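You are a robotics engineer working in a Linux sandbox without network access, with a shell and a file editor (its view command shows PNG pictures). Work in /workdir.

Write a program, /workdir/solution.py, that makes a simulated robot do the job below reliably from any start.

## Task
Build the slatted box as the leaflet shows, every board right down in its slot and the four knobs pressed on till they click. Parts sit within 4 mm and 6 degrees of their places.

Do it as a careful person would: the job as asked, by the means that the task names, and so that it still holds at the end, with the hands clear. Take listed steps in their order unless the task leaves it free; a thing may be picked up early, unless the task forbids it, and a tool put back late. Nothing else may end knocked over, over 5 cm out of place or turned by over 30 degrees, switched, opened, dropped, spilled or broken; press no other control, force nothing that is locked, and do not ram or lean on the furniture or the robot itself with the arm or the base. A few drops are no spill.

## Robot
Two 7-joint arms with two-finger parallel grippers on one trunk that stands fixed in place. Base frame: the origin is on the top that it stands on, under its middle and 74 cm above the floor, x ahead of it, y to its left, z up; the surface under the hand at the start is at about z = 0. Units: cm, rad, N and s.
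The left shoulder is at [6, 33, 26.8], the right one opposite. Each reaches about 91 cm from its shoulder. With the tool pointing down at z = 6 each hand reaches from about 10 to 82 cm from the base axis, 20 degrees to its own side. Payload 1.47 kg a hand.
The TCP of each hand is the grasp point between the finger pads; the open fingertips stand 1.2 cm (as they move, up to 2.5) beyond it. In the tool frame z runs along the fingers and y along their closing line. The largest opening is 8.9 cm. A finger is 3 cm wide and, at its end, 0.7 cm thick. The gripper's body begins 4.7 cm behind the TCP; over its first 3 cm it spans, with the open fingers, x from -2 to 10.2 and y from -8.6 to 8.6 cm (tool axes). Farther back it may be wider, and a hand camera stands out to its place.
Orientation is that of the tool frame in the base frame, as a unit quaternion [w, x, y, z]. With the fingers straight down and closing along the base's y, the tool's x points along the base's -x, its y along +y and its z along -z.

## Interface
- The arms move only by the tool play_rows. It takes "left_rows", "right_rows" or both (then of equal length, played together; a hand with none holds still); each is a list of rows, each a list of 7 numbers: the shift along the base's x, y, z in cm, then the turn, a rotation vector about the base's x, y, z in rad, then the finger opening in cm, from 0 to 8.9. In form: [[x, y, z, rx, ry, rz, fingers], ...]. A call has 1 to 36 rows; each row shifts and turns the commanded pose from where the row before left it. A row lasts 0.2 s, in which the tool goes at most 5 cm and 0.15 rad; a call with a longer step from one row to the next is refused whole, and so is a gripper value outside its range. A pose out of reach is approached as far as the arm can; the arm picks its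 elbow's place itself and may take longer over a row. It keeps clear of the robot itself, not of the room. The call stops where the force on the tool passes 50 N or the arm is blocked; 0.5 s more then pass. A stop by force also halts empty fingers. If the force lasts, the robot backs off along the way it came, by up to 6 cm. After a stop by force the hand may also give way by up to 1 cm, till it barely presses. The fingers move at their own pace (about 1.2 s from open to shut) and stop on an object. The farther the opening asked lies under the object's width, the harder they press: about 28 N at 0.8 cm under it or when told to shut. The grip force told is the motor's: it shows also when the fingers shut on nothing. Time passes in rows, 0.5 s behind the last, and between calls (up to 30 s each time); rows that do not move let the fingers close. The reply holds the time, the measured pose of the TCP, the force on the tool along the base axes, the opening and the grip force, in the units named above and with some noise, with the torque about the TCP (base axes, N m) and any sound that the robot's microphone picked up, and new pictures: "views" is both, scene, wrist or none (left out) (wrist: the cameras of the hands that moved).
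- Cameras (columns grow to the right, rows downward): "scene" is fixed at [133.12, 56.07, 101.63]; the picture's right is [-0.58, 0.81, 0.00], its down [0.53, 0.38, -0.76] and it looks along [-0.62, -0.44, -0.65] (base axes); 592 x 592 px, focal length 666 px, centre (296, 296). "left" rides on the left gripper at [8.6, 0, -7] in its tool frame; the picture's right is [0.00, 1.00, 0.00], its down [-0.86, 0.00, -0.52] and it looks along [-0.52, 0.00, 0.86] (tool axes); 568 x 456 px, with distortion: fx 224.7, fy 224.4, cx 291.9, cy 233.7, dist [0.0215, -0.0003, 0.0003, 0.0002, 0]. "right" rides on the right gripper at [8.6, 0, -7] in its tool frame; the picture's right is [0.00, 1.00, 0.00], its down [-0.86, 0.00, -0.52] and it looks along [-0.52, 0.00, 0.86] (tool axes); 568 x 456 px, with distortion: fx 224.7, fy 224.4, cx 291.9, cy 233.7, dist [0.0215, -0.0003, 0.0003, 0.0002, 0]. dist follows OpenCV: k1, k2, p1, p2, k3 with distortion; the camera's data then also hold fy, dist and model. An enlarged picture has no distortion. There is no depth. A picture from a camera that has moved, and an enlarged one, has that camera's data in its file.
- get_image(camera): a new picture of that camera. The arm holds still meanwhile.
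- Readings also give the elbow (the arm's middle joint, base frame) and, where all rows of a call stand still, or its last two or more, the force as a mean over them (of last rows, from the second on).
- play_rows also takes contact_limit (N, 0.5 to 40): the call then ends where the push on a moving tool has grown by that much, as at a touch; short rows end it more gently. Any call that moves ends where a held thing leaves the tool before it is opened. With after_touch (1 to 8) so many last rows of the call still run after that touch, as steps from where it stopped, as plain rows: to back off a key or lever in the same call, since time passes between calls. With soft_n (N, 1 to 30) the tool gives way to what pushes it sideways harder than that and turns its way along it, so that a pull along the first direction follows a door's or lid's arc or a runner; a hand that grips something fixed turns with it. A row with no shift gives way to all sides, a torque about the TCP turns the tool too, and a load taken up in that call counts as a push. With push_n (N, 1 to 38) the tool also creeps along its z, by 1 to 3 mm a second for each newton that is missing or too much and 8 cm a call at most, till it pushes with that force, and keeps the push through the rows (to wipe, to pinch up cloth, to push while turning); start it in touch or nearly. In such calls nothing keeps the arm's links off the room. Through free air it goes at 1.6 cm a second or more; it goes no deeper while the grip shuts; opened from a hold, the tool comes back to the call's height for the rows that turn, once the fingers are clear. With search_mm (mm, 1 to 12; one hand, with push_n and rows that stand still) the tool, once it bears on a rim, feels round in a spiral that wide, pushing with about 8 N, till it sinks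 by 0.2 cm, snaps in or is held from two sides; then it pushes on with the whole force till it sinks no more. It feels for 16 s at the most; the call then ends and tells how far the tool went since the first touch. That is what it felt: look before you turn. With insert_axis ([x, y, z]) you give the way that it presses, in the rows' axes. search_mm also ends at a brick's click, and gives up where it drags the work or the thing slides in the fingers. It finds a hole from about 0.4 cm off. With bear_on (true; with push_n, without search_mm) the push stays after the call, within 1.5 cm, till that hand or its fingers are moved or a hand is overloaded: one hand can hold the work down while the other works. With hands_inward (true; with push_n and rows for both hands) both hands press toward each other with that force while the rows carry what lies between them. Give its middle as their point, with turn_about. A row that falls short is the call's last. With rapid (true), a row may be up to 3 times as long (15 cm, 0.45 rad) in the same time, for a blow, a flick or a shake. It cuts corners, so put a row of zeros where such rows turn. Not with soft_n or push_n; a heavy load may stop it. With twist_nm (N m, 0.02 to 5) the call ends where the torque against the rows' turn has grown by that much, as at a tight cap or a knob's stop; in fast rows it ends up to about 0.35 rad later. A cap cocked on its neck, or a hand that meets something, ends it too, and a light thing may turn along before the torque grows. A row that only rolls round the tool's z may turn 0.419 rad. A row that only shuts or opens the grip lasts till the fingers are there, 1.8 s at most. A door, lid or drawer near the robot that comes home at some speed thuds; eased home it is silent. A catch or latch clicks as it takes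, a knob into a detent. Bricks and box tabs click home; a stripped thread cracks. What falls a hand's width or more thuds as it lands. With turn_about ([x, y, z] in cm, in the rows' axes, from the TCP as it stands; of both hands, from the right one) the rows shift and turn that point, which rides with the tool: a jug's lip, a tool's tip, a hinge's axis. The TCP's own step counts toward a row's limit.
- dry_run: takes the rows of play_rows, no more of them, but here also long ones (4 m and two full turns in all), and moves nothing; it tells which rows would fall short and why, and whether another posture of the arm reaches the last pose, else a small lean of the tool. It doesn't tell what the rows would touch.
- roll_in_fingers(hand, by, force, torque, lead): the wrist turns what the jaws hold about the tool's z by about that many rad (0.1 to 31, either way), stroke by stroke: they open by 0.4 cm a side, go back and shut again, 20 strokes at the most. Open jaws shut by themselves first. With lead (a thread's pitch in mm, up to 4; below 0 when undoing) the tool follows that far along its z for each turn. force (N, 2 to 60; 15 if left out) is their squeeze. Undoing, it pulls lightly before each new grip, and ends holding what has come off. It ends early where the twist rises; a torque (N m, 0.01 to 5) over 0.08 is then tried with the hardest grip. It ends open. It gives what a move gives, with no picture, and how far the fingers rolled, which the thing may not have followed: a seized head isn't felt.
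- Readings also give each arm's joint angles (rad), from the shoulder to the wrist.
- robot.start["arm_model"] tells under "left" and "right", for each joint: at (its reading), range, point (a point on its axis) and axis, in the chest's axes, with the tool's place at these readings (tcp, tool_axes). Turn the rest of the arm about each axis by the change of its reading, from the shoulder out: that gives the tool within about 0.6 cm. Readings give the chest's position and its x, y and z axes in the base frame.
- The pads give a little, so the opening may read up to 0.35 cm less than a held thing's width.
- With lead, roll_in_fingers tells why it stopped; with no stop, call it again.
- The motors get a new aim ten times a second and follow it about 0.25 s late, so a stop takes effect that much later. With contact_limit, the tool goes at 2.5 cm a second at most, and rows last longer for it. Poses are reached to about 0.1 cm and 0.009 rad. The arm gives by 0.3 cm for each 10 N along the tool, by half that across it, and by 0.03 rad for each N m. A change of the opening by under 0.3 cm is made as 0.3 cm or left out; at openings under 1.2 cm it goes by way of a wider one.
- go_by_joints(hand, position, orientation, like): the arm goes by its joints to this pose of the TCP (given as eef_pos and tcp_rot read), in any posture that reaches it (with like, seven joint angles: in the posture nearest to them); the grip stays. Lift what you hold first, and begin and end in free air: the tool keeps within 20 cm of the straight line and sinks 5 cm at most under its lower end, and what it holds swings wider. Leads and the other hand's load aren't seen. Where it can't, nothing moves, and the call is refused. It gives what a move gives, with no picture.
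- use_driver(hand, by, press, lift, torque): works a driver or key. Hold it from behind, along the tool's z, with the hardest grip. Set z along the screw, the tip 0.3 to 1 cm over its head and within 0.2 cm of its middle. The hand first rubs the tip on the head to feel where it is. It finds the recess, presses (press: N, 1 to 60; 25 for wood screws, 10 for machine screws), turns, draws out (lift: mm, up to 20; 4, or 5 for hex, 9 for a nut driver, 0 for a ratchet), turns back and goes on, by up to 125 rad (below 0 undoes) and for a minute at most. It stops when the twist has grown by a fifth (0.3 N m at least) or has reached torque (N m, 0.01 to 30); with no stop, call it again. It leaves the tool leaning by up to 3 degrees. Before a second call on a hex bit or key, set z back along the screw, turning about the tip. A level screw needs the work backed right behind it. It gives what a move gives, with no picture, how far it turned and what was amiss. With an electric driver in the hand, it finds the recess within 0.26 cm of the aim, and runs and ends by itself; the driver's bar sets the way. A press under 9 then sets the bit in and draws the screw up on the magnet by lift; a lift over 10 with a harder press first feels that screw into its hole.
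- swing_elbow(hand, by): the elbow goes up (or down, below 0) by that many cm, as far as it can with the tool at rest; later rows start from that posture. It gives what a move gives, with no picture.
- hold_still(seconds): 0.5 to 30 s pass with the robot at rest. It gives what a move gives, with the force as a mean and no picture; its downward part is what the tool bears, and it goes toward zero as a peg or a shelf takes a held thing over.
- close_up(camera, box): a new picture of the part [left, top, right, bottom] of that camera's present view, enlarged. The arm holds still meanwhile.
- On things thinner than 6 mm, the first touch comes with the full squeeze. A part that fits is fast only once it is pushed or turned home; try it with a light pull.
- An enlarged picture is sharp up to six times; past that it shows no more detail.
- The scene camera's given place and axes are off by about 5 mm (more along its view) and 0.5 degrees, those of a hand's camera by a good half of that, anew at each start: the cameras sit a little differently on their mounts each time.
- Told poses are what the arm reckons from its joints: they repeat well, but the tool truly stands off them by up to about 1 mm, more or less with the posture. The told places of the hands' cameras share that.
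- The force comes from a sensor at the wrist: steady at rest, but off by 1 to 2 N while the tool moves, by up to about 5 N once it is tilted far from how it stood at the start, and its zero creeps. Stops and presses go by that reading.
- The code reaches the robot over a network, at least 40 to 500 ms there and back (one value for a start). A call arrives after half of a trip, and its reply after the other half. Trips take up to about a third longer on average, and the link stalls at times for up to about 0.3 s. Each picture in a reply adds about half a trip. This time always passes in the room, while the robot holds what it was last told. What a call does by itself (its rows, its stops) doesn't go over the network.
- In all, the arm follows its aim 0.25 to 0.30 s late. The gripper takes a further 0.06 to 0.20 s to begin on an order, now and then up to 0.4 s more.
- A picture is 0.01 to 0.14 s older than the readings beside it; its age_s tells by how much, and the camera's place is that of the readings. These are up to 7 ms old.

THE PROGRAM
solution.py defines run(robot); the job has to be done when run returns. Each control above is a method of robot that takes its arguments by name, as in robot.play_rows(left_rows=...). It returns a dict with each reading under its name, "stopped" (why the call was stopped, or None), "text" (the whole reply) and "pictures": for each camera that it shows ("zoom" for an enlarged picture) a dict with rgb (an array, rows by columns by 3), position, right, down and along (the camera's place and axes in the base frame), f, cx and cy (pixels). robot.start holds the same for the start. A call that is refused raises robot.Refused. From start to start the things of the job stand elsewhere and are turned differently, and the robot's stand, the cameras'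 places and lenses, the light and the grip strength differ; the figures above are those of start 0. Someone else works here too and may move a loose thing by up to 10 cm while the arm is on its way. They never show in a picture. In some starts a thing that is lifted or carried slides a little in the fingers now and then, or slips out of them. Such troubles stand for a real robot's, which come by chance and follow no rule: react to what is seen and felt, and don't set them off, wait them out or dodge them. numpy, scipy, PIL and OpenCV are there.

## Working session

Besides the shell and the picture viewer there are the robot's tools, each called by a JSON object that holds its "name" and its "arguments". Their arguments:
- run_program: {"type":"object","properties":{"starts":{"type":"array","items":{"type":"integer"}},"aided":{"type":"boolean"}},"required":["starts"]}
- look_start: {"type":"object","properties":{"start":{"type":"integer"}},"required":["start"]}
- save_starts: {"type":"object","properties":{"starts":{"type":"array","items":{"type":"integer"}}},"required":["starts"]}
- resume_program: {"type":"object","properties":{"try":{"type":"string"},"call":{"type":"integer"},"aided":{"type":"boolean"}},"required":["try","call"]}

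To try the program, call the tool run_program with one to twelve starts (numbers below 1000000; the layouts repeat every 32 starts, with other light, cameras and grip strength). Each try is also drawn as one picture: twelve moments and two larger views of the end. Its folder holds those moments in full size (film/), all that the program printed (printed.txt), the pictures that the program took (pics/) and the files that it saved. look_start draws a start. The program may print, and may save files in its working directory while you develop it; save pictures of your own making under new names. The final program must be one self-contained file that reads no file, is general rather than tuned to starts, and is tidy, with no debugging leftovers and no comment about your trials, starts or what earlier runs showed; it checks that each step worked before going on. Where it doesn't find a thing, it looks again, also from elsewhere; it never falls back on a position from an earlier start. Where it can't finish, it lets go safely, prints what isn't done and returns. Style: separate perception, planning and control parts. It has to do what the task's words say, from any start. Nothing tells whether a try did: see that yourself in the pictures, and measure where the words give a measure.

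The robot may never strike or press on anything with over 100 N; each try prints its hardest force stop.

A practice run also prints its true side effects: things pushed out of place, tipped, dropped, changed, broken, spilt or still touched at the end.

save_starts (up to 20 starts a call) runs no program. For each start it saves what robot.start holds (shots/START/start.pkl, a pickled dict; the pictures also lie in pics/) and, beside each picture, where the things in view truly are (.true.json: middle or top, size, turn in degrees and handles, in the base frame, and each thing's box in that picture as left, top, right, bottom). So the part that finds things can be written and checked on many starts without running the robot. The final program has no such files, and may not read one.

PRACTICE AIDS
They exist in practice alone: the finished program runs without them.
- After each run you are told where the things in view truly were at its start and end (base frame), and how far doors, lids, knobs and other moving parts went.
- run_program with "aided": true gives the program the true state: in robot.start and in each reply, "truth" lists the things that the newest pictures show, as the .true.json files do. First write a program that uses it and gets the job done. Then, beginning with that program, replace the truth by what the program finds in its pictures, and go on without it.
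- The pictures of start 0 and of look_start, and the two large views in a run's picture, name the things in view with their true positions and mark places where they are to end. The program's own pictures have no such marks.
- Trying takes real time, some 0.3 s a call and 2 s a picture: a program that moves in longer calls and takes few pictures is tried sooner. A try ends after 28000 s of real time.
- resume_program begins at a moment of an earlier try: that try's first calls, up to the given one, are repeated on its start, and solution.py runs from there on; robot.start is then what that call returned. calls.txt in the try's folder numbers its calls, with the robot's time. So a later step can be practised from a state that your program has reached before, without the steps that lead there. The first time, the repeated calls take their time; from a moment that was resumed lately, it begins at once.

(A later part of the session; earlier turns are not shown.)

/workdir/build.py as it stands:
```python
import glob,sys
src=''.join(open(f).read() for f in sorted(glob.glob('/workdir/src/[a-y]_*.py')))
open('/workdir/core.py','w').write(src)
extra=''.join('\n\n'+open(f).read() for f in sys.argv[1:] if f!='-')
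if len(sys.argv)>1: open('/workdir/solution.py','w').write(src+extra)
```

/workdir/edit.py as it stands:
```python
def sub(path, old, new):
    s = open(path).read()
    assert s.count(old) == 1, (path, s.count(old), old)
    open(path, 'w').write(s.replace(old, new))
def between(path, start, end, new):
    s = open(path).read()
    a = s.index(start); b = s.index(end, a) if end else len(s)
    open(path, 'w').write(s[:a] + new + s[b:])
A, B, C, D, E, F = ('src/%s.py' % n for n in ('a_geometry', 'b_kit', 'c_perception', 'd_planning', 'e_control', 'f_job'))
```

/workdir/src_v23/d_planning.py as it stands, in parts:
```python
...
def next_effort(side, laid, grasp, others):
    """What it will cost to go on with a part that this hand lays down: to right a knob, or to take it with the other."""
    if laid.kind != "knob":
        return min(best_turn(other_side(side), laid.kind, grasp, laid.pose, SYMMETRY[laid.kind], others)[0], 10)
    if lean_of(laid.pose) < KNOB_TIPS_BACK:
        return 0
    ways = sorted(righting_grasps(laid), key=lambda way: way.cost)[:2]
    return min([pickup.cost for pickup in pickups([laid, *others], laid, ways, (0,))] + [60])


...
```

```bash
cd /workdir && cat src/e_control.py
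```

```text
# ======================================================================================================
# Control
# ======================================================================================================

ROWS_PER_CALL = 36
ROW_SHIFT, ROW_TURN = 4.8, 0.146                 # cm and rad: the most that a row is given
USUAL_JOINTS = [0, -0.3, 0, 2.0, 0, 1.3, 0]      # rad: the arm ahead, the elbow up, the hand down


class Astray(Exception):
    """A part has left the fingers, has turned askew in them, or isn't where it was."""


def in_rows(start, goal):
    """The poses that lead to the goal in steps that fit in a row."""
    step = step_between(start, goal)
    count = 1 + int(max(np.linalg.norm(step[:3]) / ROW_SHIFT, np.linalg.norm(step[3:]) / ROW_TURN))
    return [stepped(start, step * k / count) for k in range(1, count + 1)]


class Eye:
    """A camera, fixed or on a hand."""

    def __init__(self, robot, name):
        self.robot, self.name = robot, name
        self.camera = Camera(np.eye(4))
        self.lens = robot.start["pictures"][name]
        self.start_pose = View(self.camera, self.lens).told

    def look(self, pose, things, blockers):
        """A picture from this pose of the camera, enlarged as far as it still takes in the things."""
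        size = np.array(self.lens["rgb"].shape[1::-1])
        low, high = np.zeros(2), size
        if things:
            local = apply(inverse(pose @ self.camera.mount), np.vstack([thing.skin() for thing in things]))
            local[:, 2] = np.maximum(local[:, 2], 1)
            slopes = np.vstack([(local[:, :2] + margin) / local[:, 2:] for margin in (-1.0, 1.0)])
            pixels = np.clip(self.lens["f"] * slopes + (self.lens["cx"], self.lens["cy"]), 0, size)
            half = size / 2 * max(np.max(np.ptp(pixels, axis=0) / size), 1 / 5)
            middle = np.clip((pixels.min(0) + pixels.max(0)) / 2, half, size - half)
            low, high = middle - half, middle + half
        reply = self.robot.close_up(camera=self.name, box=[int(round(value)) for value in (*low, *high)])
        return View(self.camera, reply["pictures"]["zoom"], blockers)


class Arm:
    """One arm with its hand and camera: the last readings, and the moves that it makes."""

    def __init__(self, robot, side):
        self.robot, self.side = robot, side
        self.eye = Eye(robot, side)
        self.asked_opening = 8.9
        self.load = None          # the part in the fingers and how it is held
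        self.clicks = 0           # how many have been heard
        self.take_in(robot.start)
        self.aim = self.tool      # the commanded pose, from which the next rows count
        self.eye_in_tool = inverse(self.tool) @ self.eye.start_pose

    def take_in(self, reply):
        w, x, y, z = reply[f"{self.side}_tcp_rot"]
        self.tool = frame(reply[f"{self.side}_eef_pos"])
        self.tool[:3, :3] = Rotation.from_quat([x, y, z, w]).as_matrix()
        self.opening = reply[f"{self.side}_opening"]
        self.elbow = np.array(reply[f"{self.side}_elbow"])
        self.joints = reply[f"{self.side}_joint angles"]
        self.clicks += "snap" in str(reply.get("heard"))
        if self.load:
            part, grasp = self.load
            part.pose = self.tool @ inverse(grasp.pose)
            lost = "left the tool" in str(reply["stopped"]) or self.opening < 0.3
            if lost or not self.holds(grasp):
                self.load = None if lost else (part, replace(grasp, width=self.opening))
                self.aim = self.tool
                raise Astray

    def send(self, steps, **options):
        """Plays rows of shifts and turns; tells why they were stopped, if they were."""
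        rows = np.round([[*step, self.asked_opening] for step in steps], 5).tolist()
        reply = self.robot.play_rows(**{f"{self.side}_rows": rows}, **options)
        self.take_in(reply)
        return reply["stopped"]

    def play(self, poses, **options):
        """Takes the tool through the poses; False if it is stopped or falls short."""
        poses = [pose for leg in zip([self.aim, *poses], poses) for pose in in_rows(*leg)]
        for first in range(0, len(poses), ROWS_PER_CALL):
            batch = poses[first:first + ROWS_PER_CALL]
            stopped = self.send([step_between(*pair) for pair in zip([self.aim, *batch], batch)], **options)
            miss = step_between(batch[-1], self.tool)
            self.aim = self.tool if stopped or np.linalg.norm(miss) > 0.2 else stepped(batch[-1], 0.4 * miss)
            if stopped or not is_near(self.tool, batch[-1], 2.0, 8):
                return False
        return True

    def glide(self, *goals, stride=2.0):
        stations = [self.aim, *goals]
        return self.play([pose for leg in zip(stations, goals) for pose in sweep(self.side, *leg, stride)])

    def untwist(self):
        """Rolls the hand to the middle of its joint's range."""
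        turn = self.joints[6] * (1 if self.side == "right" else -1)
        self.play([stepped(self.aim, (0, 0, 0, 0, 0, turn * share)) for share in (0.5, 1)])

    def is_flipped(self):
        """Whether the wrist has turned over, so that it would soon meet its joints' ends."""
        return abs(self.joints[4]) > 2.0

    def regain_posture(self):
        """Lifts the hand clear of everything, and brings the arm to its usual posture."""
        self.glide(aloft(self.side, self.aim))
        goal = own_side(self.side, 48, 33, HIGH_WAY + 4)
        orientation = np.roll(Rotation.from_matrix(goal[:3, :3]).as_quat(), 1)
        with suppress(self.robot.Refused):
            self.take_in(self.robot.go_by_joints(hand=self.side, position=goal[:3, 3].tolist(),
                                                 orientation=orientation.tolist(), like=USUAL_JOINTS))
        self.aim = self.tool

    def raise_elbow(self):
        """The elbow drifts as the arm moves; up, it keeps the arm off the leaflet's stand."""
        if np.linalg.norm(self.elbow - top_elbow(self.side, self.tool)) > 4:
            self.take_in(self.robot.swing_elbow(hand=self.side, by=30))
            self.aim = self.tool

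    def follow(self, stations):
        """Goes fast along a route; False if it doesn't get to the end."""
        for station in stations:
            if not self.glide(station, stride=3.5):
                return False
            self.raise_elbow()
        return True

    def rise(self, height):
        self.glide(shifted(self.aim, (0, 0, height)))

    def rise_to(self, height):
        if self.aim[2, 3] < height - 0.2:
            self.glide(at_height(self.aim, height))

    def feel_along(self, shift, limit, stride=0.5):
        """Shifts the tool unless the push on it grows by the limit; True at such a touch."""
        count = int(np.linalg.norm(shift) / stride) + 1
        poses = [shifted(self.aim, np.multiply(shift, k / count)) for k in range(1, count + 1)]
        return not self.play(poses, contact_limit=limit)

    def settle(self, goal, points=((0, 0, 0),), tolerance=0.1):
        """Takes out what is left of the sideways error of these points of the tool frame, unless it is held up."""
        for _ in range(3):
            misses = apply(goal, points) - apply(self.tool, points)
            if np.linalg.norm(misses[:, :2], axis=1).max() <= tolerance or np.abs(misses[:, 2]).max() > 0.5:
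                break
            self.play([goal])

    def press(self, forces):
        """Presses down with these forces in turn till it clicks, and eases off: the tool's pose at the last force.

        The arm gives sideways under the load, which is steered against.
        """
        start, clicks = self.tool, self.clicks
        for force in forces:
            drift = (self.tool - start)[:2, 3]
            self.send([(*(-drift / 4), 0, 0, 0, 0)] * 6, push_n=force, insert_axis=[0, 0, -1])
            if self.clicks > clicks:
                break
        pressed = self.tool
        self.send([(0, 0, 1, 0, 0, 0)] * (2 + force // 10))
        self.aim = self.tool
        return pressed

    def drag(self, shift):
        """Shifts the tool while it bears lightly on what is under it."""
        self.send([(*shift / ROWS_PER_CALL, 0, 0, 0)] * ROWS_PER_CALL, push_n=5, insert_axis=[0, 0, -1])
        self.aim = self.tool

    def grip(self, opening):
        self.asked_opening = opening
        self.play([self.aim])

    def release(self):
        grasp, self.load = self.load[1], None
        self.grip(grasp.opening)

    def holds(self, grasp):
        return abs(self.opening - grasp.width) < 0.3

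    def look(self, things=(), blockers=()):
        hand = Thing("hand", self.tool, hand_shape(round(self.opening, 1)))
        return self.eye.look(self.tool @ self.eye_in_tool, things, [hand, *blockers])

    def body(self):
        """The hand and the links, as they may hide things from another camera."""
        joints = [SHOULDERS[self.side], self.elbow, wrist_of(self.side, self.tool)]
        ball = 6.5 * np.vstack([np.eye(3), -np.eye(3)])
        links = [Solid(np.vstack([first + ball, second + ball]), "hand") for first, second in zip(joints, joints[1:])]
        return [Thing("hand", self.tool, [*hand_shape(round(self.opening, 1)), CAMERA_HOUSING]),
                Thing("links", frame(), links)]
```

```bash
cd /workdir && cat src/f_job.py
```

```text
# ======================================================================================================
# The job
# ======================================================================================================

CLICK_FORCES = (12, 20, 26, 32, 38)
SEATING_FORCES = (8, 14)
# Where a part is tried, off the aim, while it catches on the rim of its seat.
NUDGES = ((0, 0), (0.1, 0.1), (-0.1, -0.1), (0.1, -0.1), (-0.1, 0.1), (0.25, 0), (-0.25, 0), (0, 0.25), (0, -0.25))
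TOLERANCE = 0.3               # by which a part may be off its place and still count as seated


class Stuck(Exception):
    """The job can't go on."""


class Builder:
    def __init__(self, robot):
        self.arms = {side: Arm(robot, side) for side in SIDES}
        self.scene_eye = Eye(robot, "scene")
        self.scene = Scene()
        self.floor = None
        self.seats = []           # the places in the box
        self.slots = []           # the places in the holders

    # ---- moving

    def travel(self, arm, goal, alone=True):
        """Takes a hand to a pose at carrying height or above; with `alone` the other makes room first."""
        for other in self.arms.values():
            if alone and other is not arm:
                self.travel(other, RESTS[other.side], alone=False)
        if np.abs(arm.tool - goal)[:3].max() < 0.2:
            return
        for attempt in range(3):
            if attempt or arm.is_flipped():
                arm.regain_posture()
            if arm.follow(route(arm.side, arm.aim, goal, round(arm.opening, 1), self.scene.things, arm.load)):
                return
        raise Stuck(f"the {arm.side} arm can't get to {goal[:3, 3].round()}")

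    # ---- looking round

    def look_from_afar(self, things=()):
        bodies = [body for arm in self.arms.values() for body in arm.body()]
        return self.scene_eye.look(self.scene_eye.start_pose, things, bodies)

    def look_twice(self, arm, part, support):
        """Views of a part from the hand and from afar, both set right by the support; None if that has moved."""
        things = [part, support] if support else [part]
        near = arm.look(things)
        if support and not self.scene.track([near], support):
            return None
        far = self.look_from_afar(things)
        known = [thing for thing in self.scene.group(support) if thing is not part] if support else []
        return [near, far] if not known or self.scene.align(far, known) else [near]

    def look_round(self, spot, radius):
        """Views of what is round a spot, from two sides and from afar."""
        arm, views = self.arms["left" if spot[1] > 0 else "right"], []
        area = [Thing("area", frame((*spot[:2], 0)), [turned([(radius, 0), (radius, 10)], "plain", sides=8)])]
        for turn in (-75, 75):
            self.travel(arm, viewpoint(arm.side, (*spot[:2], 3), turn, 25))
            views.append(arm.look(area))
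        return [*views, self.look_from_afar(area)]

    def overviews(self):
        """Pairs of pictures of the table, from one lookout after the other."""
        for lookout in LOOKOUTS:
            views = []
            for side, arm in self.arms.items():
                self.travel(arm, lookout[side], alone=False)
                views.append(arm.look())
            yield views

    def survey(self):
        """Finds the floor board, the holders with their parts, the leaflet and the knobs."""
        scene, missing = self.scene, ["floor", *HOLDERS, "leaflet"]
        for views in self.overviews():
            for kind in missing:
                scene.discover(views, kind)
            missing = [kind for kind in missing if not scene.of_kind(kind)]
            if not missing:
                scene.discover_knobs(views)
                return views
        raise Stuck("not found: " + ", ".join(missing))

    def calibrate(self, arm):
        """Learns how a hand's camera sits on its mount, from views of the floor board from three sides."""
        for _ in range(3):
            views = []
            for turn in (-85, 0, 85):
                self.travel(arm, viewpoint(arm.side, self.floor.position, turn, 21))
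                views.append(arm.look([self.floor]))
            if self.scene.calibrate(views, self.floor):
                return
            self.search(self.floor)
        raise Stuck("the floor board can't be made out clearly")

    def calibrate_scene_camera(self):
        view = self.look_from_afar()
        if self.scene.align(view, [thing for thing in self.scene.things if thing.kind != "leaflet"], reach=3.0):
            self.scene_eye.camera = view.camera

    def search(self, thing):
        """Looks all over the table for a thing, and its group, that isn't where it was."""
        if thing.kind == "knob" and not thing.support:
            return self.search_knobs()
        if not any(self.scene.relocate(views, thing) for views in self.overviews()):
            raise Stuck(f"lost sight of the {(thing.support or thing).kind}")

    def search_knobs(self):
        scene = self.scene
        scene.things = scene.apart_from([knob for knob in scene.of_kind("knob") if knob.seat and not knob.support])
        for views in self.overviews():
            scene.discover_knobs(views)
            if len(scene.of_kind("knob")) >= len(CORNERS):
                break

    def recover(self, part, seats):
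        """Finds a part that has gone astray: in one of these seats, or wherever it has got to."""
        scene, lost, part.seat = self.scene, part.pose, None
        seats = [seat for seat in seats if seat.support
                 and (seat.support is not self.floor or np.linalg.norm((seat.pose - lost)[:2, 3]) < 4)]
        self.empty_hands()
        rounds = ([*views, self.look_from_afar()] for views in self.overviews())
        for views in itertools.chain([self.look_round(part.middle, 22)], rounds):
            if any(scene.find_seated(views, part, seat, lost) for seat in seats):
                return
            if scene.find_fallen(views, part, 0.4):
                radius = np.linalg.norm(part.corners() - part.middle, axis=1).max() + 3
                if scene.find_fallen(self.look_round(part.middle, radius), part, 0.65):
                    return
        raise Stuck(f"the {part.kind} that has fallen can't be found")

    # ---- taking and putting

    def sight(self, arm, transfer):
        """Looks at a part from where it is to be taken; False if the plan has to be made anew."""
        part, scene = transfer.part, self.scene
        planned = part.pose = part.pose @ frame(yaw=transfer.pick_turn)
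        arm.asked_opening = transfer.grasp.opening
        self.travel(arm, hover_over(part.kind, part.pose @ transfer.grasp.pose))
        view = arm.look(scene.group(part))
        if not part.seat:
            if not scene.refit([view, self.look_from_afar([part])], part):
                raise Astray
            return is_near(part.pose, planned, 1.0, 5)
        if not scene.track([view], part):
            self.search(part)
            return False
        if part.support:
            fit([view], [part], scene.things, IN_SLOT, reach=0.7)
        else:
            part.pose = frame((*part.position[:2], 0), yaw_of(planned))
            part.seat = table_seat(part.pose)
        scene.read_grooves(view)
        if part.solids is PLAIN_POST:
            self.travel(arm, viewpoint(arm.side, part.position, 0, 22))
            scene.read_grooves(arm.look([part]))
            return False
        return is_near(part.pose, planned, 1.5, 8)

    def seize(self, arm, part, grasp, way_back):
        """Comes up to a part from that far back and grips it; if the fingers don't get it, goes back there."""
        goal = part.pose @ grasp.pose
        near = shifted(goal, 5.5 * unit(way_back))
        arm.glide(shifted(goal, way_back), near)
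        arm.settle(near, tolerance=0.15)
        touched = arm.feel_along((goal - near)[:3, 3], 6)
        if not touched or is_near(arm.tool, goal, 0.5, 3):
            if not touched:
                arm.settle(goal)
            if touched or grasp.by_rims and arm.feel_along((0, 0, -0.9), 3, stride=0.15):
                arm.rise(0.35)
            arm.grip(0)
            if arm.holds(grasp):
                arm.load, part.seat = (part, grasp), None
                return True
            arm.grip(grasp.opening)
        arm.glide(shifted(goal, way_back))
        return False

    def take(self, arm, part, grasp):
        """Comes down on a part, grips it and lifts it."""
        goal = part.pose @ grasp.pose
        way_up = (hover_over(part.kind, goal) - goal)[:3, 3]
        if not self.seize(arm, part, grasp, way_up):
            part.setbacks.append((arm.side, grasp.tilt))
            raise Astray
        arm.glide(shifted(arm.aim, way_up), stride=1.5)

    def hand_over(self, giver, grasp):
        """Passes the part in one hand to the other, which takes it with this grasp."""
        (part, first_grasp), taker = giver.load, self.arms[other_side(giver.side)]
        taker.asked_opening = grasp.opening
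        for _ in range(3):
            held = giver.load[1]
            cost, meeting = best_meeting(giver.side, held, grasp)
            if cost == np.inf or not hands_apart(held, grasp):
                break
            self.travel(giver, meeting @ held.pose)
            self.travel(taker, part.pose @ grasp.pose @ frame((0, 0, -10)), alone=False)
            giver.grip(0)
            views = [taker.look([part], giver.body()), giver.look([part], taker.body()), self.look_from_afar([part])]
            self.scene.follow_in_hand(views, part, giver.tool)
            if not self.scene.refit(views, part):
                break
            giver.load = (part, replace(held, pose=inverse(part.pose) @ giver.tool))
            if is_near(giver.load[1].pose, held.pose, 2, 15) and self.seize(taker, part, grasp, -9 * taker.aim[:3, 2]):
                giver.release()
                giver.glide(giver.aim @ frame((0, 0, -8)))
                return taker
        part.setbacks.append((giver.side, first_grasp.tilt))
        raise Astray

    def take_aim(self, arm, seat, turn):
        """Looks at the part in the hand and at its seat: the tool's pose with the part seated.

        None if the seat isn't where it was.
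        """
        part, grasp = arm.load
        views = self.look_twice(arm, part, seat.support)
        if views is None:
            return None
        self.scene.follow_in_hand(views, part, arm.tool)
        arm.load = (part, replace(grasp, pose=inverse(part.pose) @ arm.tool))
        return seat.pose @ frame(yaw=turn) @ arm.load[1].pose

    def lower(self, arm, seat, goal, limit):
        """Lowers the tool, slowly near the rim and the bottom, till the push grows by the limit: the height left."""
        heights = [arm.aim[2, 3] - goal[2, 3]]
        while heights[-1] > -1.4:
            heights.append(heights[-1] - (0.5 if 1.0 < heights[-1] < seat.depth - 0.8 else 0.2))
        arm.play([shifted(arm.aim, (0, 0, height - heights[0])) for height in heights[1:]], contact_limit=limit)
        return arm.tool[2, 3] - goal[2, 3]

    def insert(self, arm, seat, goal):
        """Lowers the part in the hand into its seat; True if it is felt to be in, and can't but slide home."""
        corners = apply(goal @ inverse(arm.tool), arm.load[0].corners())
        foot = apply(inverse(goal), corners[corners[:, 2] < corners[:, 2].min() + 0.5])
        for nudge in NUDGES:
            above = shifted(goal, seat.pose[:3, :3] @ (*nudge, seat.depth + 0.7))
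            arm.glide(above, stride=1.5)
            arm.settle(above, foot)
            short = self.lower(arm, seat, goal, 7)
            if not seat.support:
                return True
            if not -0.4 < short - seat.depth < 0.4:
                break
        if short > 0.4:
            short = self.lower(arm, seat, goal, 11)
        return -0.4 < short < max(0.4, min(seat.depth - 3, 1.5))

    def shows_seated(self, arm, seat, turn):
        """Whether the part in the hand is seen in its seat, having slid in the fingers on the way."""
        part = arm.load[0]
        part.pose = seat.pose @ frame(yaw=turn)
        views = self.look_twice(arm, part, seat.support)
        return bool(views) and self.scene.misfit(views, part) < TOLERANCE

    def put(self, arm, seat, grasp):
        """Brings the part in the hand to a seat and lets it go there; False if it doesn't get in."""
        part, others = arm.load[0], self.scene.apart_from([arm.load[0]])
        for _ in range(1 if part.kind == "knob" else 2):
            cost, turn = best_turn(arm.side, part.kind, grasp, seat.pose, seat.turns, others)
            if cost == np.inf:
                return False
            self.travel(arm, hover_over(part.kind, seat.pose @ frame(yaw=turn) @ grasp.pose))
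            goal = self.take_aim(arm, seat, turn)
            if goal is None:
                self.search(seat.support)
                continue
            if (not is_near(arm.load[1].pose, grasp.pose, 0.6, 4)
                    and best_turn(arm.side, part.kind, arm.load[1], seat.pose, [turn], others)[0] == np.inf):
                if seat.support is self.floor:
                    break
                goal = seat.pose @ frame(yaw=turn) @ grasp.pose      # the slot levels a part that has swung
                arm.glide(at_height(goal, arm.aim[2, 3]))
            elif seat.support and arm.aim[2, 3] > goal[2, 3] + seat.depth + 4:
                arm.glide(shifted(goal, (0, 0, seat.depth + 2.5)))
                goal = self.take_aim(arm, seat, turn)
            if goal is not None and (self.insert(arm, seat, goal) or self.shows_seated(arm, seat, turn)):
                arm.release()
                part.pose, part.seat = seat.pose @ frame(yaw=turn), seat
                arm.rise_to(max(carry_height(part.kind), arm.aim[2, 3] + 4))
                return True
            arm.rise_to(carry_height(part.kind))
        seat.setbacks.append((arm.side, grasp.tilt))
        return False

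    def empty_hands(self):
        """Lays what is still in a hand on a bare spot, and lifts both hands clear."""
        for arm in self.arms.values():
            while arm.load:
                with suppress(Astray):
                    arm.rise_to(CARRY_HEIGHT)
                    self.travel(arm, over_bare_spot(arm.side, self.scene.apart_from([arm.load[0]])))
                    arm.feel_along((0, 0, -CARRY_HEIGHT), 4)
                    arm.release()
            arm.rise_to(CARRY_HEIGHT)

    def press_down(self, arm, part, grasp, forces):
        """Presses with the shut fingertips on a part's top where it was held: by how much that is then too high."""
        back, top = arm.aim, apply(part.pose, (grasp.pose[0, 3], 0, part.height))
        tip = (-np.clip(tilt_of(back) / 12, -1.3, 1.3), 0, fingertip_reach(0))
        on_top = shifted(back, top - apply(back, tip))
        above = at_height(on_top, max(back[2, 3], on_top[2, 3] + 1.5))
        arm.grip(0)
        arm.glide(above)
        arm.settle(above)
        touched = arm.feel_along((0, 0, (on_top - above)[2, 3] - 1.3), 5, stride=0.25)
        lowest = apply(arm.press(forces) if touched else arm.tool, tip)
        arm.asked_opening = grasp.opening
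        arm.glide(above)
        return lowest[2] - top[2] if touched else np.inf

    def confirm(self, arm, part, grasp):
        """Makes sure that a part that has been let go in the box is right down in its place; False if it isn't."""
        self.travel(arm, hover_over(part.kind, part.pose @ grasp.pose))
        if part.kind == "knob":
            clicks = arm.clicks
            for _ in range(2):
                height = self.press_down(arm, part, grasp, CLICK_FORCES)
                if arm.clicks > clicks:
                    return True
            return height < TOLERANCE
        views = self.look_twice(arm, part, part.support)
        return (views and self.scene.misfit(views, part) < TOLERANCE
                or self.press_down(arm, part, grasp, SEATING_FORCES) < TOLERANCE)

    def carry_out(self, transfer):
        arm, part, grasp, seats = self.arms[transfer.side], transfer.part, transfer.grasp, [transfer.seat]
        try:
            if not self.sight(arm, transfer):
                return
            seats += [part.seat] if part.seat else []
            seats += stopovers(self.scene.things, part.kind, self.vacant(self.slots, part.kind))
            self.take(arm, part, grasp)
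            if transfer.second_grasp:
                arm, grasp = self.hand_over(arm, transfer.second_grasp), transfer.second_grasp
            if not any(self.put(arm, seat, grasp) for seat in seats):
                raise Astray
            if not part.support:      # laid on the table, it may have rolled over
                self.recover(part, [])
        except Astray:
            self.recover(part, seats)
        if part.seat in self.seats and not self.confirm(arm, part, grasp):
            self.recover(part, [])

    def drag_clear(self, part):
        """Drags a fallen part that can't be gripped where it lies into the open; False if there is no way."""
        way = dragging(self.scene.things, part)
        if way:
            side, tool, shift = way
            arm = self.arms[side]
            arm.asked_opening = 0
            self.travel(arm, hover_over(part.kind, tool))
            arm.glide(shifted(tool, (0, 0, 1.5)))
            if arm.feel_along((0, 0, -2.5), 3, stride=0.25):
                arm.drag(shift)
            self.recover(part, [])
        return bool(way)

    # ---- the steps

    def vacant(self, seats, kind):
        """Those of the seats for this kind of part in which nothing stands."""
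        return [seat for seat in seats if seat.kind == kind and not occupants(seat, self.scene.of_kind(kind))]

    def unfilled(self, kind):
        """The seats in the box that haven't got their part of this kind for good."""
        return [seat for seat in self.seats
                if seat.kind == kind and all(thing.seat is not seat for thing in self.scene.things)]

    def advance(self, kind):
        """Makes one move toward filling the seats of a kind, with a fallen part first; False if there is none."""
        things, free_seats = self.scene.things, self.vacant(self.slots + self.seats, kind)
        parts = [part for part in self.scene.of_kind(kind) if part.seat and part.seat not in self.seats]
        fallen = [part for part in self.scene.of_kind(kind) if not part.seat]
        for part in fallen:
            transfer = rescue(things, part, stopovers(things, kind, free_seats)) or laying_down(things, part)
            if transfer:
                self.carry_out(transfer)
            if transfer or self.drag_clear(part):
                return True
        transfer = next_transfer(things, parts, self.unfilled(kind), free_seats)
        if transfer:
            self.carry_out(transfer)
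            for part in fallen:       # it may have leaned on what was taken
                self.recover(part, [])
        return bool(transfer)

    def do_step(self, kind):
        for _ in range(6 * len(self.unfilled(kind)) + 6):
            if kind == "knob" and len(self.scene.of_kind(kind)) < len(CORNERS):
                self.search_knobs()
            if not self.advance(kind):
                raise Stuck(f"there is no way to bring the next {kind} to its place")
            if not self.unfilled(kind):
                return
        raise Stuck(f"too many attempts at the next {kind}")

    def prepare(self):
        """Finds the kit and learns how the three cameras sit."""
        for arm in self.arms.values():
            arm.untwist()
        views = self.survey()
        self.floor = self.scene.of_kind("floor")[0]
        self.slots = [thing.seat for thing in self.scene.things if thing.support]
        self.seats = [Seat(kind, place, self.floor, depth, SYMMETRY[kind])
                      for kind, depth, places in STEPS for place in places]
        for arm in reversed(self.arms.values()):
            self.calibrate(arm)
        for thing in self.scene.things:
            if thing is not self.floor and not thing.support:
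                self.scene.track(views, thing)
        self.calibrate_scene_camera()

    def inspect(self):
        """The parts at the top of the finished box that don't show in their places."""
        views = self.look_round(self.floor.position, 16)[:2]
        self.scene.track(views, self.floor)
        return [part for part in self.scene.group(self.floor)[1:]
                if part.kind not in ("post", "green slat") and self.scene.misfit(views, part, 0.4) > 0.7]

    def build(self):
        self.prepare()
        for kind, _, _ in STEPS:
            self.do_step(kind)
        for part in self.inspect():
            print(f"Not sure that the {part.kind} at {part.position[:2].round()} is right in its place.")

    def withdraw(self):
        self.empty_hands()
        for arm in self.arms.values():
            self.travel(arm, RESTS[arm.side], alone=False)


def run(robot):
    builder = Builder(robot)
    try:
        builder.build()
    except (Stuck, robot.Refused) as reason:
        print(f"Can't go on: {reason}.")
        for kind, _, places in STEPS:
            left = len(builder.unfilled(kind)) if builder.seats else len(places)
            if left:
                print(f"Not done: {kind}, {left} of {len(places)}.")
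    with suppress(Stuck, robot.Refused):
        builder.withdraw()
```

```bash
cd /workdir && (timeout 500 python tplan.py 0 5 2>&1 | tail -12); python build.py hook.py drop2.py; awk 'length>120{print FILENAME": "FNR}' src/*.py; cat hook.py; cat ev.sh
```

```text
 0 | l20* r20 l20* r10 l20 l0 | l20 | r30 l10 | r10 r0 | r10 r0 | r10 r10 r0 r0 27s
 5 | l20 l10 l0 l0 | l0 | r0 l0 | r0 r0 | r0 r0 | r0 r0 r0 l0 20s
src/d_planning.py: 347
# ---- development hook (not part of the final program)
import pickle as _pk, time as _time, traceback as _tb, zlib as _zl
_LOG = open('log.txt', 'w'); _CALLS = []; _STATE = {'truth': [], 'n': 0}
def _log(*a):
    print(*a, file=_LOG, flush=True)
def _r(a, n=2): return np.round(np.asarray(a, float), n).tolist()
_NAMES = {'floor': 'mortised floor board', 'post': 'corner post', 'green slat': 'side slat', 'cream slat': 'side slat', 'end board': 'end board', 'divider': 'divider board', 'knob': 'post knob'}
_HT = {'floor': 1.8, 'post': 11.5, 'green slat': 4.6, 'cream slat': 4.6, 'end board': 9.2, 'divider': 9.2, 'knob': 2.3}
def _err(t):
    c = [q for q in _STATE['truth'] if q['name'] == _NAMES.get(t.kind)]
    if not c: return ''
    mid = apply(t.pose, (0, 0, _HT[t.kind] / 2))
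    q = min(c, key=lambda q: np.linalg.norm(np.array(q['centre']) - mid))
    e = (mid - q['centre']) @ t.pose[:3, :3]
    return ' ERR(own axes) %s yaw %.1f tilt %s/%.1f' % (_r(e), wrap(2 * (yaw_of(t.pose) - q['yaw'])) / 2 if t.kind != 'knob' else 0, q['tilt'], lean_of(t.pose))
class _Spy:
    def __init__(s, robot): s._r = robot; s.start = robot.start; s.Refused = robot.Refused
    def __getattr__(s, name):
        f = getattr(s._r, name)
        def call(**kw):
            rep = f(**kw); _STATE['n'] += 1
            if rep.get('pictures') and 'truth' in rep: _STATE['truth'] = rep['truth'] + (_STATE['truth'] if kw.get('camera') == 'scene' else [])
            keep = dict(rep); keep['pictures'] = {k: dict(v, rgb=cv2.imencode('.png', v['rgb'])[1]) for k, v in rep.get('pictures', {}).items()}
            _CALLS.append((name, kw, keep))
            if 'truth' in rep and rep.get('pictures'):
                for q in rep['truth']:
                    if q['tilt'] > 12 and q['name'] != 'leaflet' and not _STATE.get('drops'): _log('TILTED #%d' % _STATE['n'], q['name'], q['centre'], q['yaw'], q['tilt'])
            side = 'left' if 'left_rows' in kw or kw.get('hand') == 'left' else 'right'
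            if side + '_eef_pos' in rep:
                rows = np.array(kw.get(side + '_rows', [[0] * 7]))
                extra = [l for l in rep['text'].split('\n') if not l.startswith(('t:', 'left_', 'right_', 'chest', 'left joints', 'right joints', 'truth', 'TRUTH'))]
                _log(' #%d t=%.1f %s %dx%s g%.1f %s -> %s F%s T%s op %.2f/%.0f el%s %s' % (_STATE['n'], rep['t'], side[0], len(rows), _r(rows[:, :3].sum(0)), rows[-1, 6], {k: v for k, v in kw.items() if 'rows' not in k} or '', rep[side + '_eef_pos'], rep[side + '_wrist_force'], rep[side + '_torque'], rep[side + '_opening'], rep[side + '_finger_force'], _r(rep[side + '_elbow'], 0), ' | '.join(extra)[:400].replace("the force on the tool changed by as much as was asked; the commanded pose now lies on the row's line, as far along as the tool got", 'TOUCH')))
                for l in extra:
                    if 'as much as was asked' not in l and l != 'heard: snap' and not (name == 'swing_elbow' and 'out of reach' in l): _log('EVENT #%d t=%.0f %s %s' % (_STATE['n'], rep['t'], rep[side + '_eef_pos'], l[:150]))
            else: _log(' #%d %s %s' % (_STATE['n'], name, kw))
            return rep
        return call
_fit0, _loc0, _agr0, _nt0, _gt0 = fit, locate, agreement, next_transfer, groove_turn
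def fit(views, things, scene, spread, reach=1.0, pivot=None, calibrate=False):
    before = things[0].pose.copy(); _fit0(views, things, scene, spread, reach, pivot, calibrate)
    if spread is FIXED:
        _log('   align', _r(views[0].camera.mount[:3, 3]), _r(np.degrees(step_between(np.eye(4), views[0].camera.mount)[3:])), round(float(_agr0(views, things, scene)), 2))
    elif not _STATE.get('quiet'):
        ref = before if pivot is None else pivot
        d = inverse(ref) @ things[0].pose @ inverse(before) @ ref
        due, met = outline_met(views, things, scene)
        _log('   fit %s(%d)%s moved %s rot %s met %.0f/%.0f=%.2f at %s %.1f%s' % (things[0].kind, len(things), ' in hand' if pivot is not None else '', _r(d[:3, 3]), _r(np.degrees(step_between(np.eye(4), d)[3:])), met, due, met / max(due, 1e-6), _r(things[0].position), yaw_of(things[0].pose), _err(things[0])), *([[_r(outline_met([v], things, scene), 0) for v in views]] if len(views) == 2 else []))
        if calibrate: _log('   mount', _r(views[0].camera.mount[:3, 3]), _r(np.degrees(step_between(np.eye(4), views[0].camera.mount)[3:])), [round(float(_agr0([v], things, scene)), 2) for v in views])
def locate(views, things, others, count=4):
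    res = _loc0(views, things, others, count)
    _log('   locate', things[0].kind, [(round(float(a), 2), _r(p[:2, 3], 1), round(yaw_of(p))) for a, p in res[:6]]); return res
def next_transfer(*a):
    t = _nt0(*a)
    if t: _log('PLAN %s %s %s -> %s tilt %.0f grasp %s cost %.1f' % (t.side, t.part.kind, _r(t.part.position, 1), _r(t.seat.pose[:3, 3], 1), tilt_of(t.grasp.pose), _r(t.grasp.pose[:3, 3], 1), t.cost))
    return t
def groove_turn(view, post, scene):
    r = _gt0(view, post, scene)
    c = [q for q in _STATE['truth'] if q['name'] == 'corner post' and np.linalg.norm(np.array(q['centre'][:2]) - post.position[:2]) < 2]
    _log('   grooves', r, 'yaw', None if r is None else round(wrap(yaw_of(post.pose) + r)), 'truth', [q['yaw'] for q in c]); return r
def _wrap(cls, name, when=lambda r: True):
    f = getattr(cls, name)
    def g(self, *a, **k):
        r = f(self, *a, **k)
        if when(r): _log('%s #%d %s %s -> %s' % ('NOTE' if name == 'misfit' and r < 0.3 or name == 'press_down' and a[1].kind == 'knob' else 'EVENT', _STATE['n'], name, [getattr(x, 'kind', '') for x in a], round(float(r), 2) if isinstance(r, float) else r))
        return r
    setattr(cls, name, g)
for _n in ('insert', 'put', 'confirm'): _wrap(Builder, _n, lambda r: not r)
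for _n in ('search', 'search_knobs', 'press_down'): _wrap(Builder, _n)
for _n in ('track', 'calibrate', 'align'): _wrap(Scene, _n, lambda r: not r)
_wrap(Scene, 'misfit')
_ranked0, _rescue0, _ff0 = ranked, rescue, Scene.find_fallen
def ranked(views, things, others, poses, spread):
    q = _STATE.get('quiet'); _STATE['quiet'] = True; res = _ranked0(views, things, others, poses, spread); _STATE['quiet'] = q
    if spread is FALLEN: _log('   ranked', [(round(float(a), 2), _r(apply(p, (0, 0, things[0].height / 2)), 1), _r(p[:3, 2], 1)) for a, p in res[:4]])
    return res
def rescue(*a):
    t0 = _time.process_time(); t = _rescue0(*a)
    if a[1].kind == 'knob': return t
    _log('EVENT rescue', t and '%s %s rims %s tilt %.0f roll %.0f grasp %s -> %s %s cost %.1f' % (t.side, t.part.kind, t.grasp.by_rims, tilt_of(t.part.pose @ frame(yaw=t.pick_turn) @ t.grasp.pose), roll_of(t.part.pose @ frame(yaw=t.pick_turn) @ t.grasp.pose), _r(t.grasp.pose[:3, 3], 1), t.second_grasp and (_r(t.second_grasp.pose[:3, 3], 1), round(tilt_of(t.second_grasp.pose))), _r(t.seat.pose[:3, 3], 0), t.cost), '%.0fs' % (_time.process_time() - t0))
    return t
def _ff(self, views, part, share):
    pack = lambda t: (t.kind, t.pose, t.solids is PLAIN_POST)
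    _pk.dump(dict(views=[dict(rgb=cv2.imencode('.png', v.rgb.astype(np.uint8))[1], focal=v.focal, centre=v.centre, told=v.told, mount=v.camera.mount, cast=v.camera.cast, blockers=[(b.pose, [s.corners for s in b.solids]) for b in v.blockers]) for v in views], others=[pack(t) for t in self.things if t is not part], part=pack(part), truth=_STATE['truth']), open('hunt%03d.pkl' % _STATE['n'], 'wb'))
    t0 = _time.process_time(); r = _ff0(self, views, part, share)
    _log('EVENT #%d find_fallen %s -> %s %s lean %.0f %s %.0fs' % (_STATE['n'], part.kind, r, _r(part.middle, 1), lean_of(part.pose), _err(part), _time.process_time() - t0)); return r
Scene.find_fallen = _ff
_wrap(Scene, 'find_seated', lambda r: r)
_wrap(Scene, 'refit', lambda r: not r)
_wrap(Builder, 'seize', lambda r: not r)
_wrap(Builder, "shows_seated")
_uf0 = Arm.regain_posture
def _uf(self):
    _log("EVENT regain", self.joints); _uf0(self); _log("EVENT regained", self.joints)
Arm.regain_posture = _uf
_righting0, _dragging0 = laying_down, dragging
def laying_down(things, knob):
    t = _righting0(things, knob)
    _log('EVENT righting', t and '%s lean %.0f grasp tilt %d world tilt %.0f -> %s lean %.0f cost %.1f' % (t.side, lean_of(knob.pose), t.grasp.tilt, tilt_of(knob.pose @ t.grasp.pose), _r(t.seat.pose[:3, 3], 0), lean_of(t.seat.pose), t.cost)); return t
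def dragging(things, part):
    w = _dragging0(things, part)
    _log('EVENT dragging', part.kind, w and (w[0], _r(w[1][:3, 3], 1), round(tilt_of(w[1])), _r(w[2], 1))); return w
_lower0 = Builder.lower
def _lower(self, arm, seat, goal, limit):
    r = _lower0(self, arm, seat, goal, limit)
    if abs(r) > 0.4: _log('EVENT #%d lower %s short %.2f' % (_STATE['n'], seat.kind, r))
    return r
Builder.lower = _lower
_run0 = run
def run(robot):
    t0 = _time.time()
    try: _run0(_Spy(robot))
    except Exception: _log(_tb.format_exc()); print(_tb.format_exc()[-600:])
    finally:
        if not _STATE.get('replay'): _pk.dump((robot.start, _CALLS), open('calls.pkl', 'wb'))
        print('calls', len(_CALLS), 'real', round(_time.time() - t0), 'cpu', round(_time.process_time()))
#!/bin/bash
# compact events of a batch: ev.sh 016 [width] [lines]
for d in /workdir/runs/$1*; do echo "== $(basename $d): snaps $(grep -c 'heard: snap' $d/log.txt)"; grep -E "^EVENT|Error" $d/log.txt | grep -v "heard: thud" | sed -e "s/^EVENT //; s/'', //g; s/, ''//g; s/; the commanded pose.*//; s/stopped in row [0-9]* //; s/'//g; s/ERR(own axes)/E/; s/, /,/g; s/find_fallen/ff/; s/ yaw .*//; s/ hand out of reach.*row/ OOR/" | cut -c1-${2:-110} | head -${3:-14} | tr '\n' ';'; echo; done
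```

```bash
cd /workdir && python - <<'E'
from edit import *
sub(D, '''"""What it will cost to go on with a part that this hand lays down: to right a knob, or to take it with the other."""''', '''"""What it will cost to go on with a part that one hand lays down: to right it if a knob, else for the other."""''')
E
python build.py hook.py drop2.py; awk 'length>120{print FILENAME": "FNR}' src/*.py
```

```text
(no output)
```

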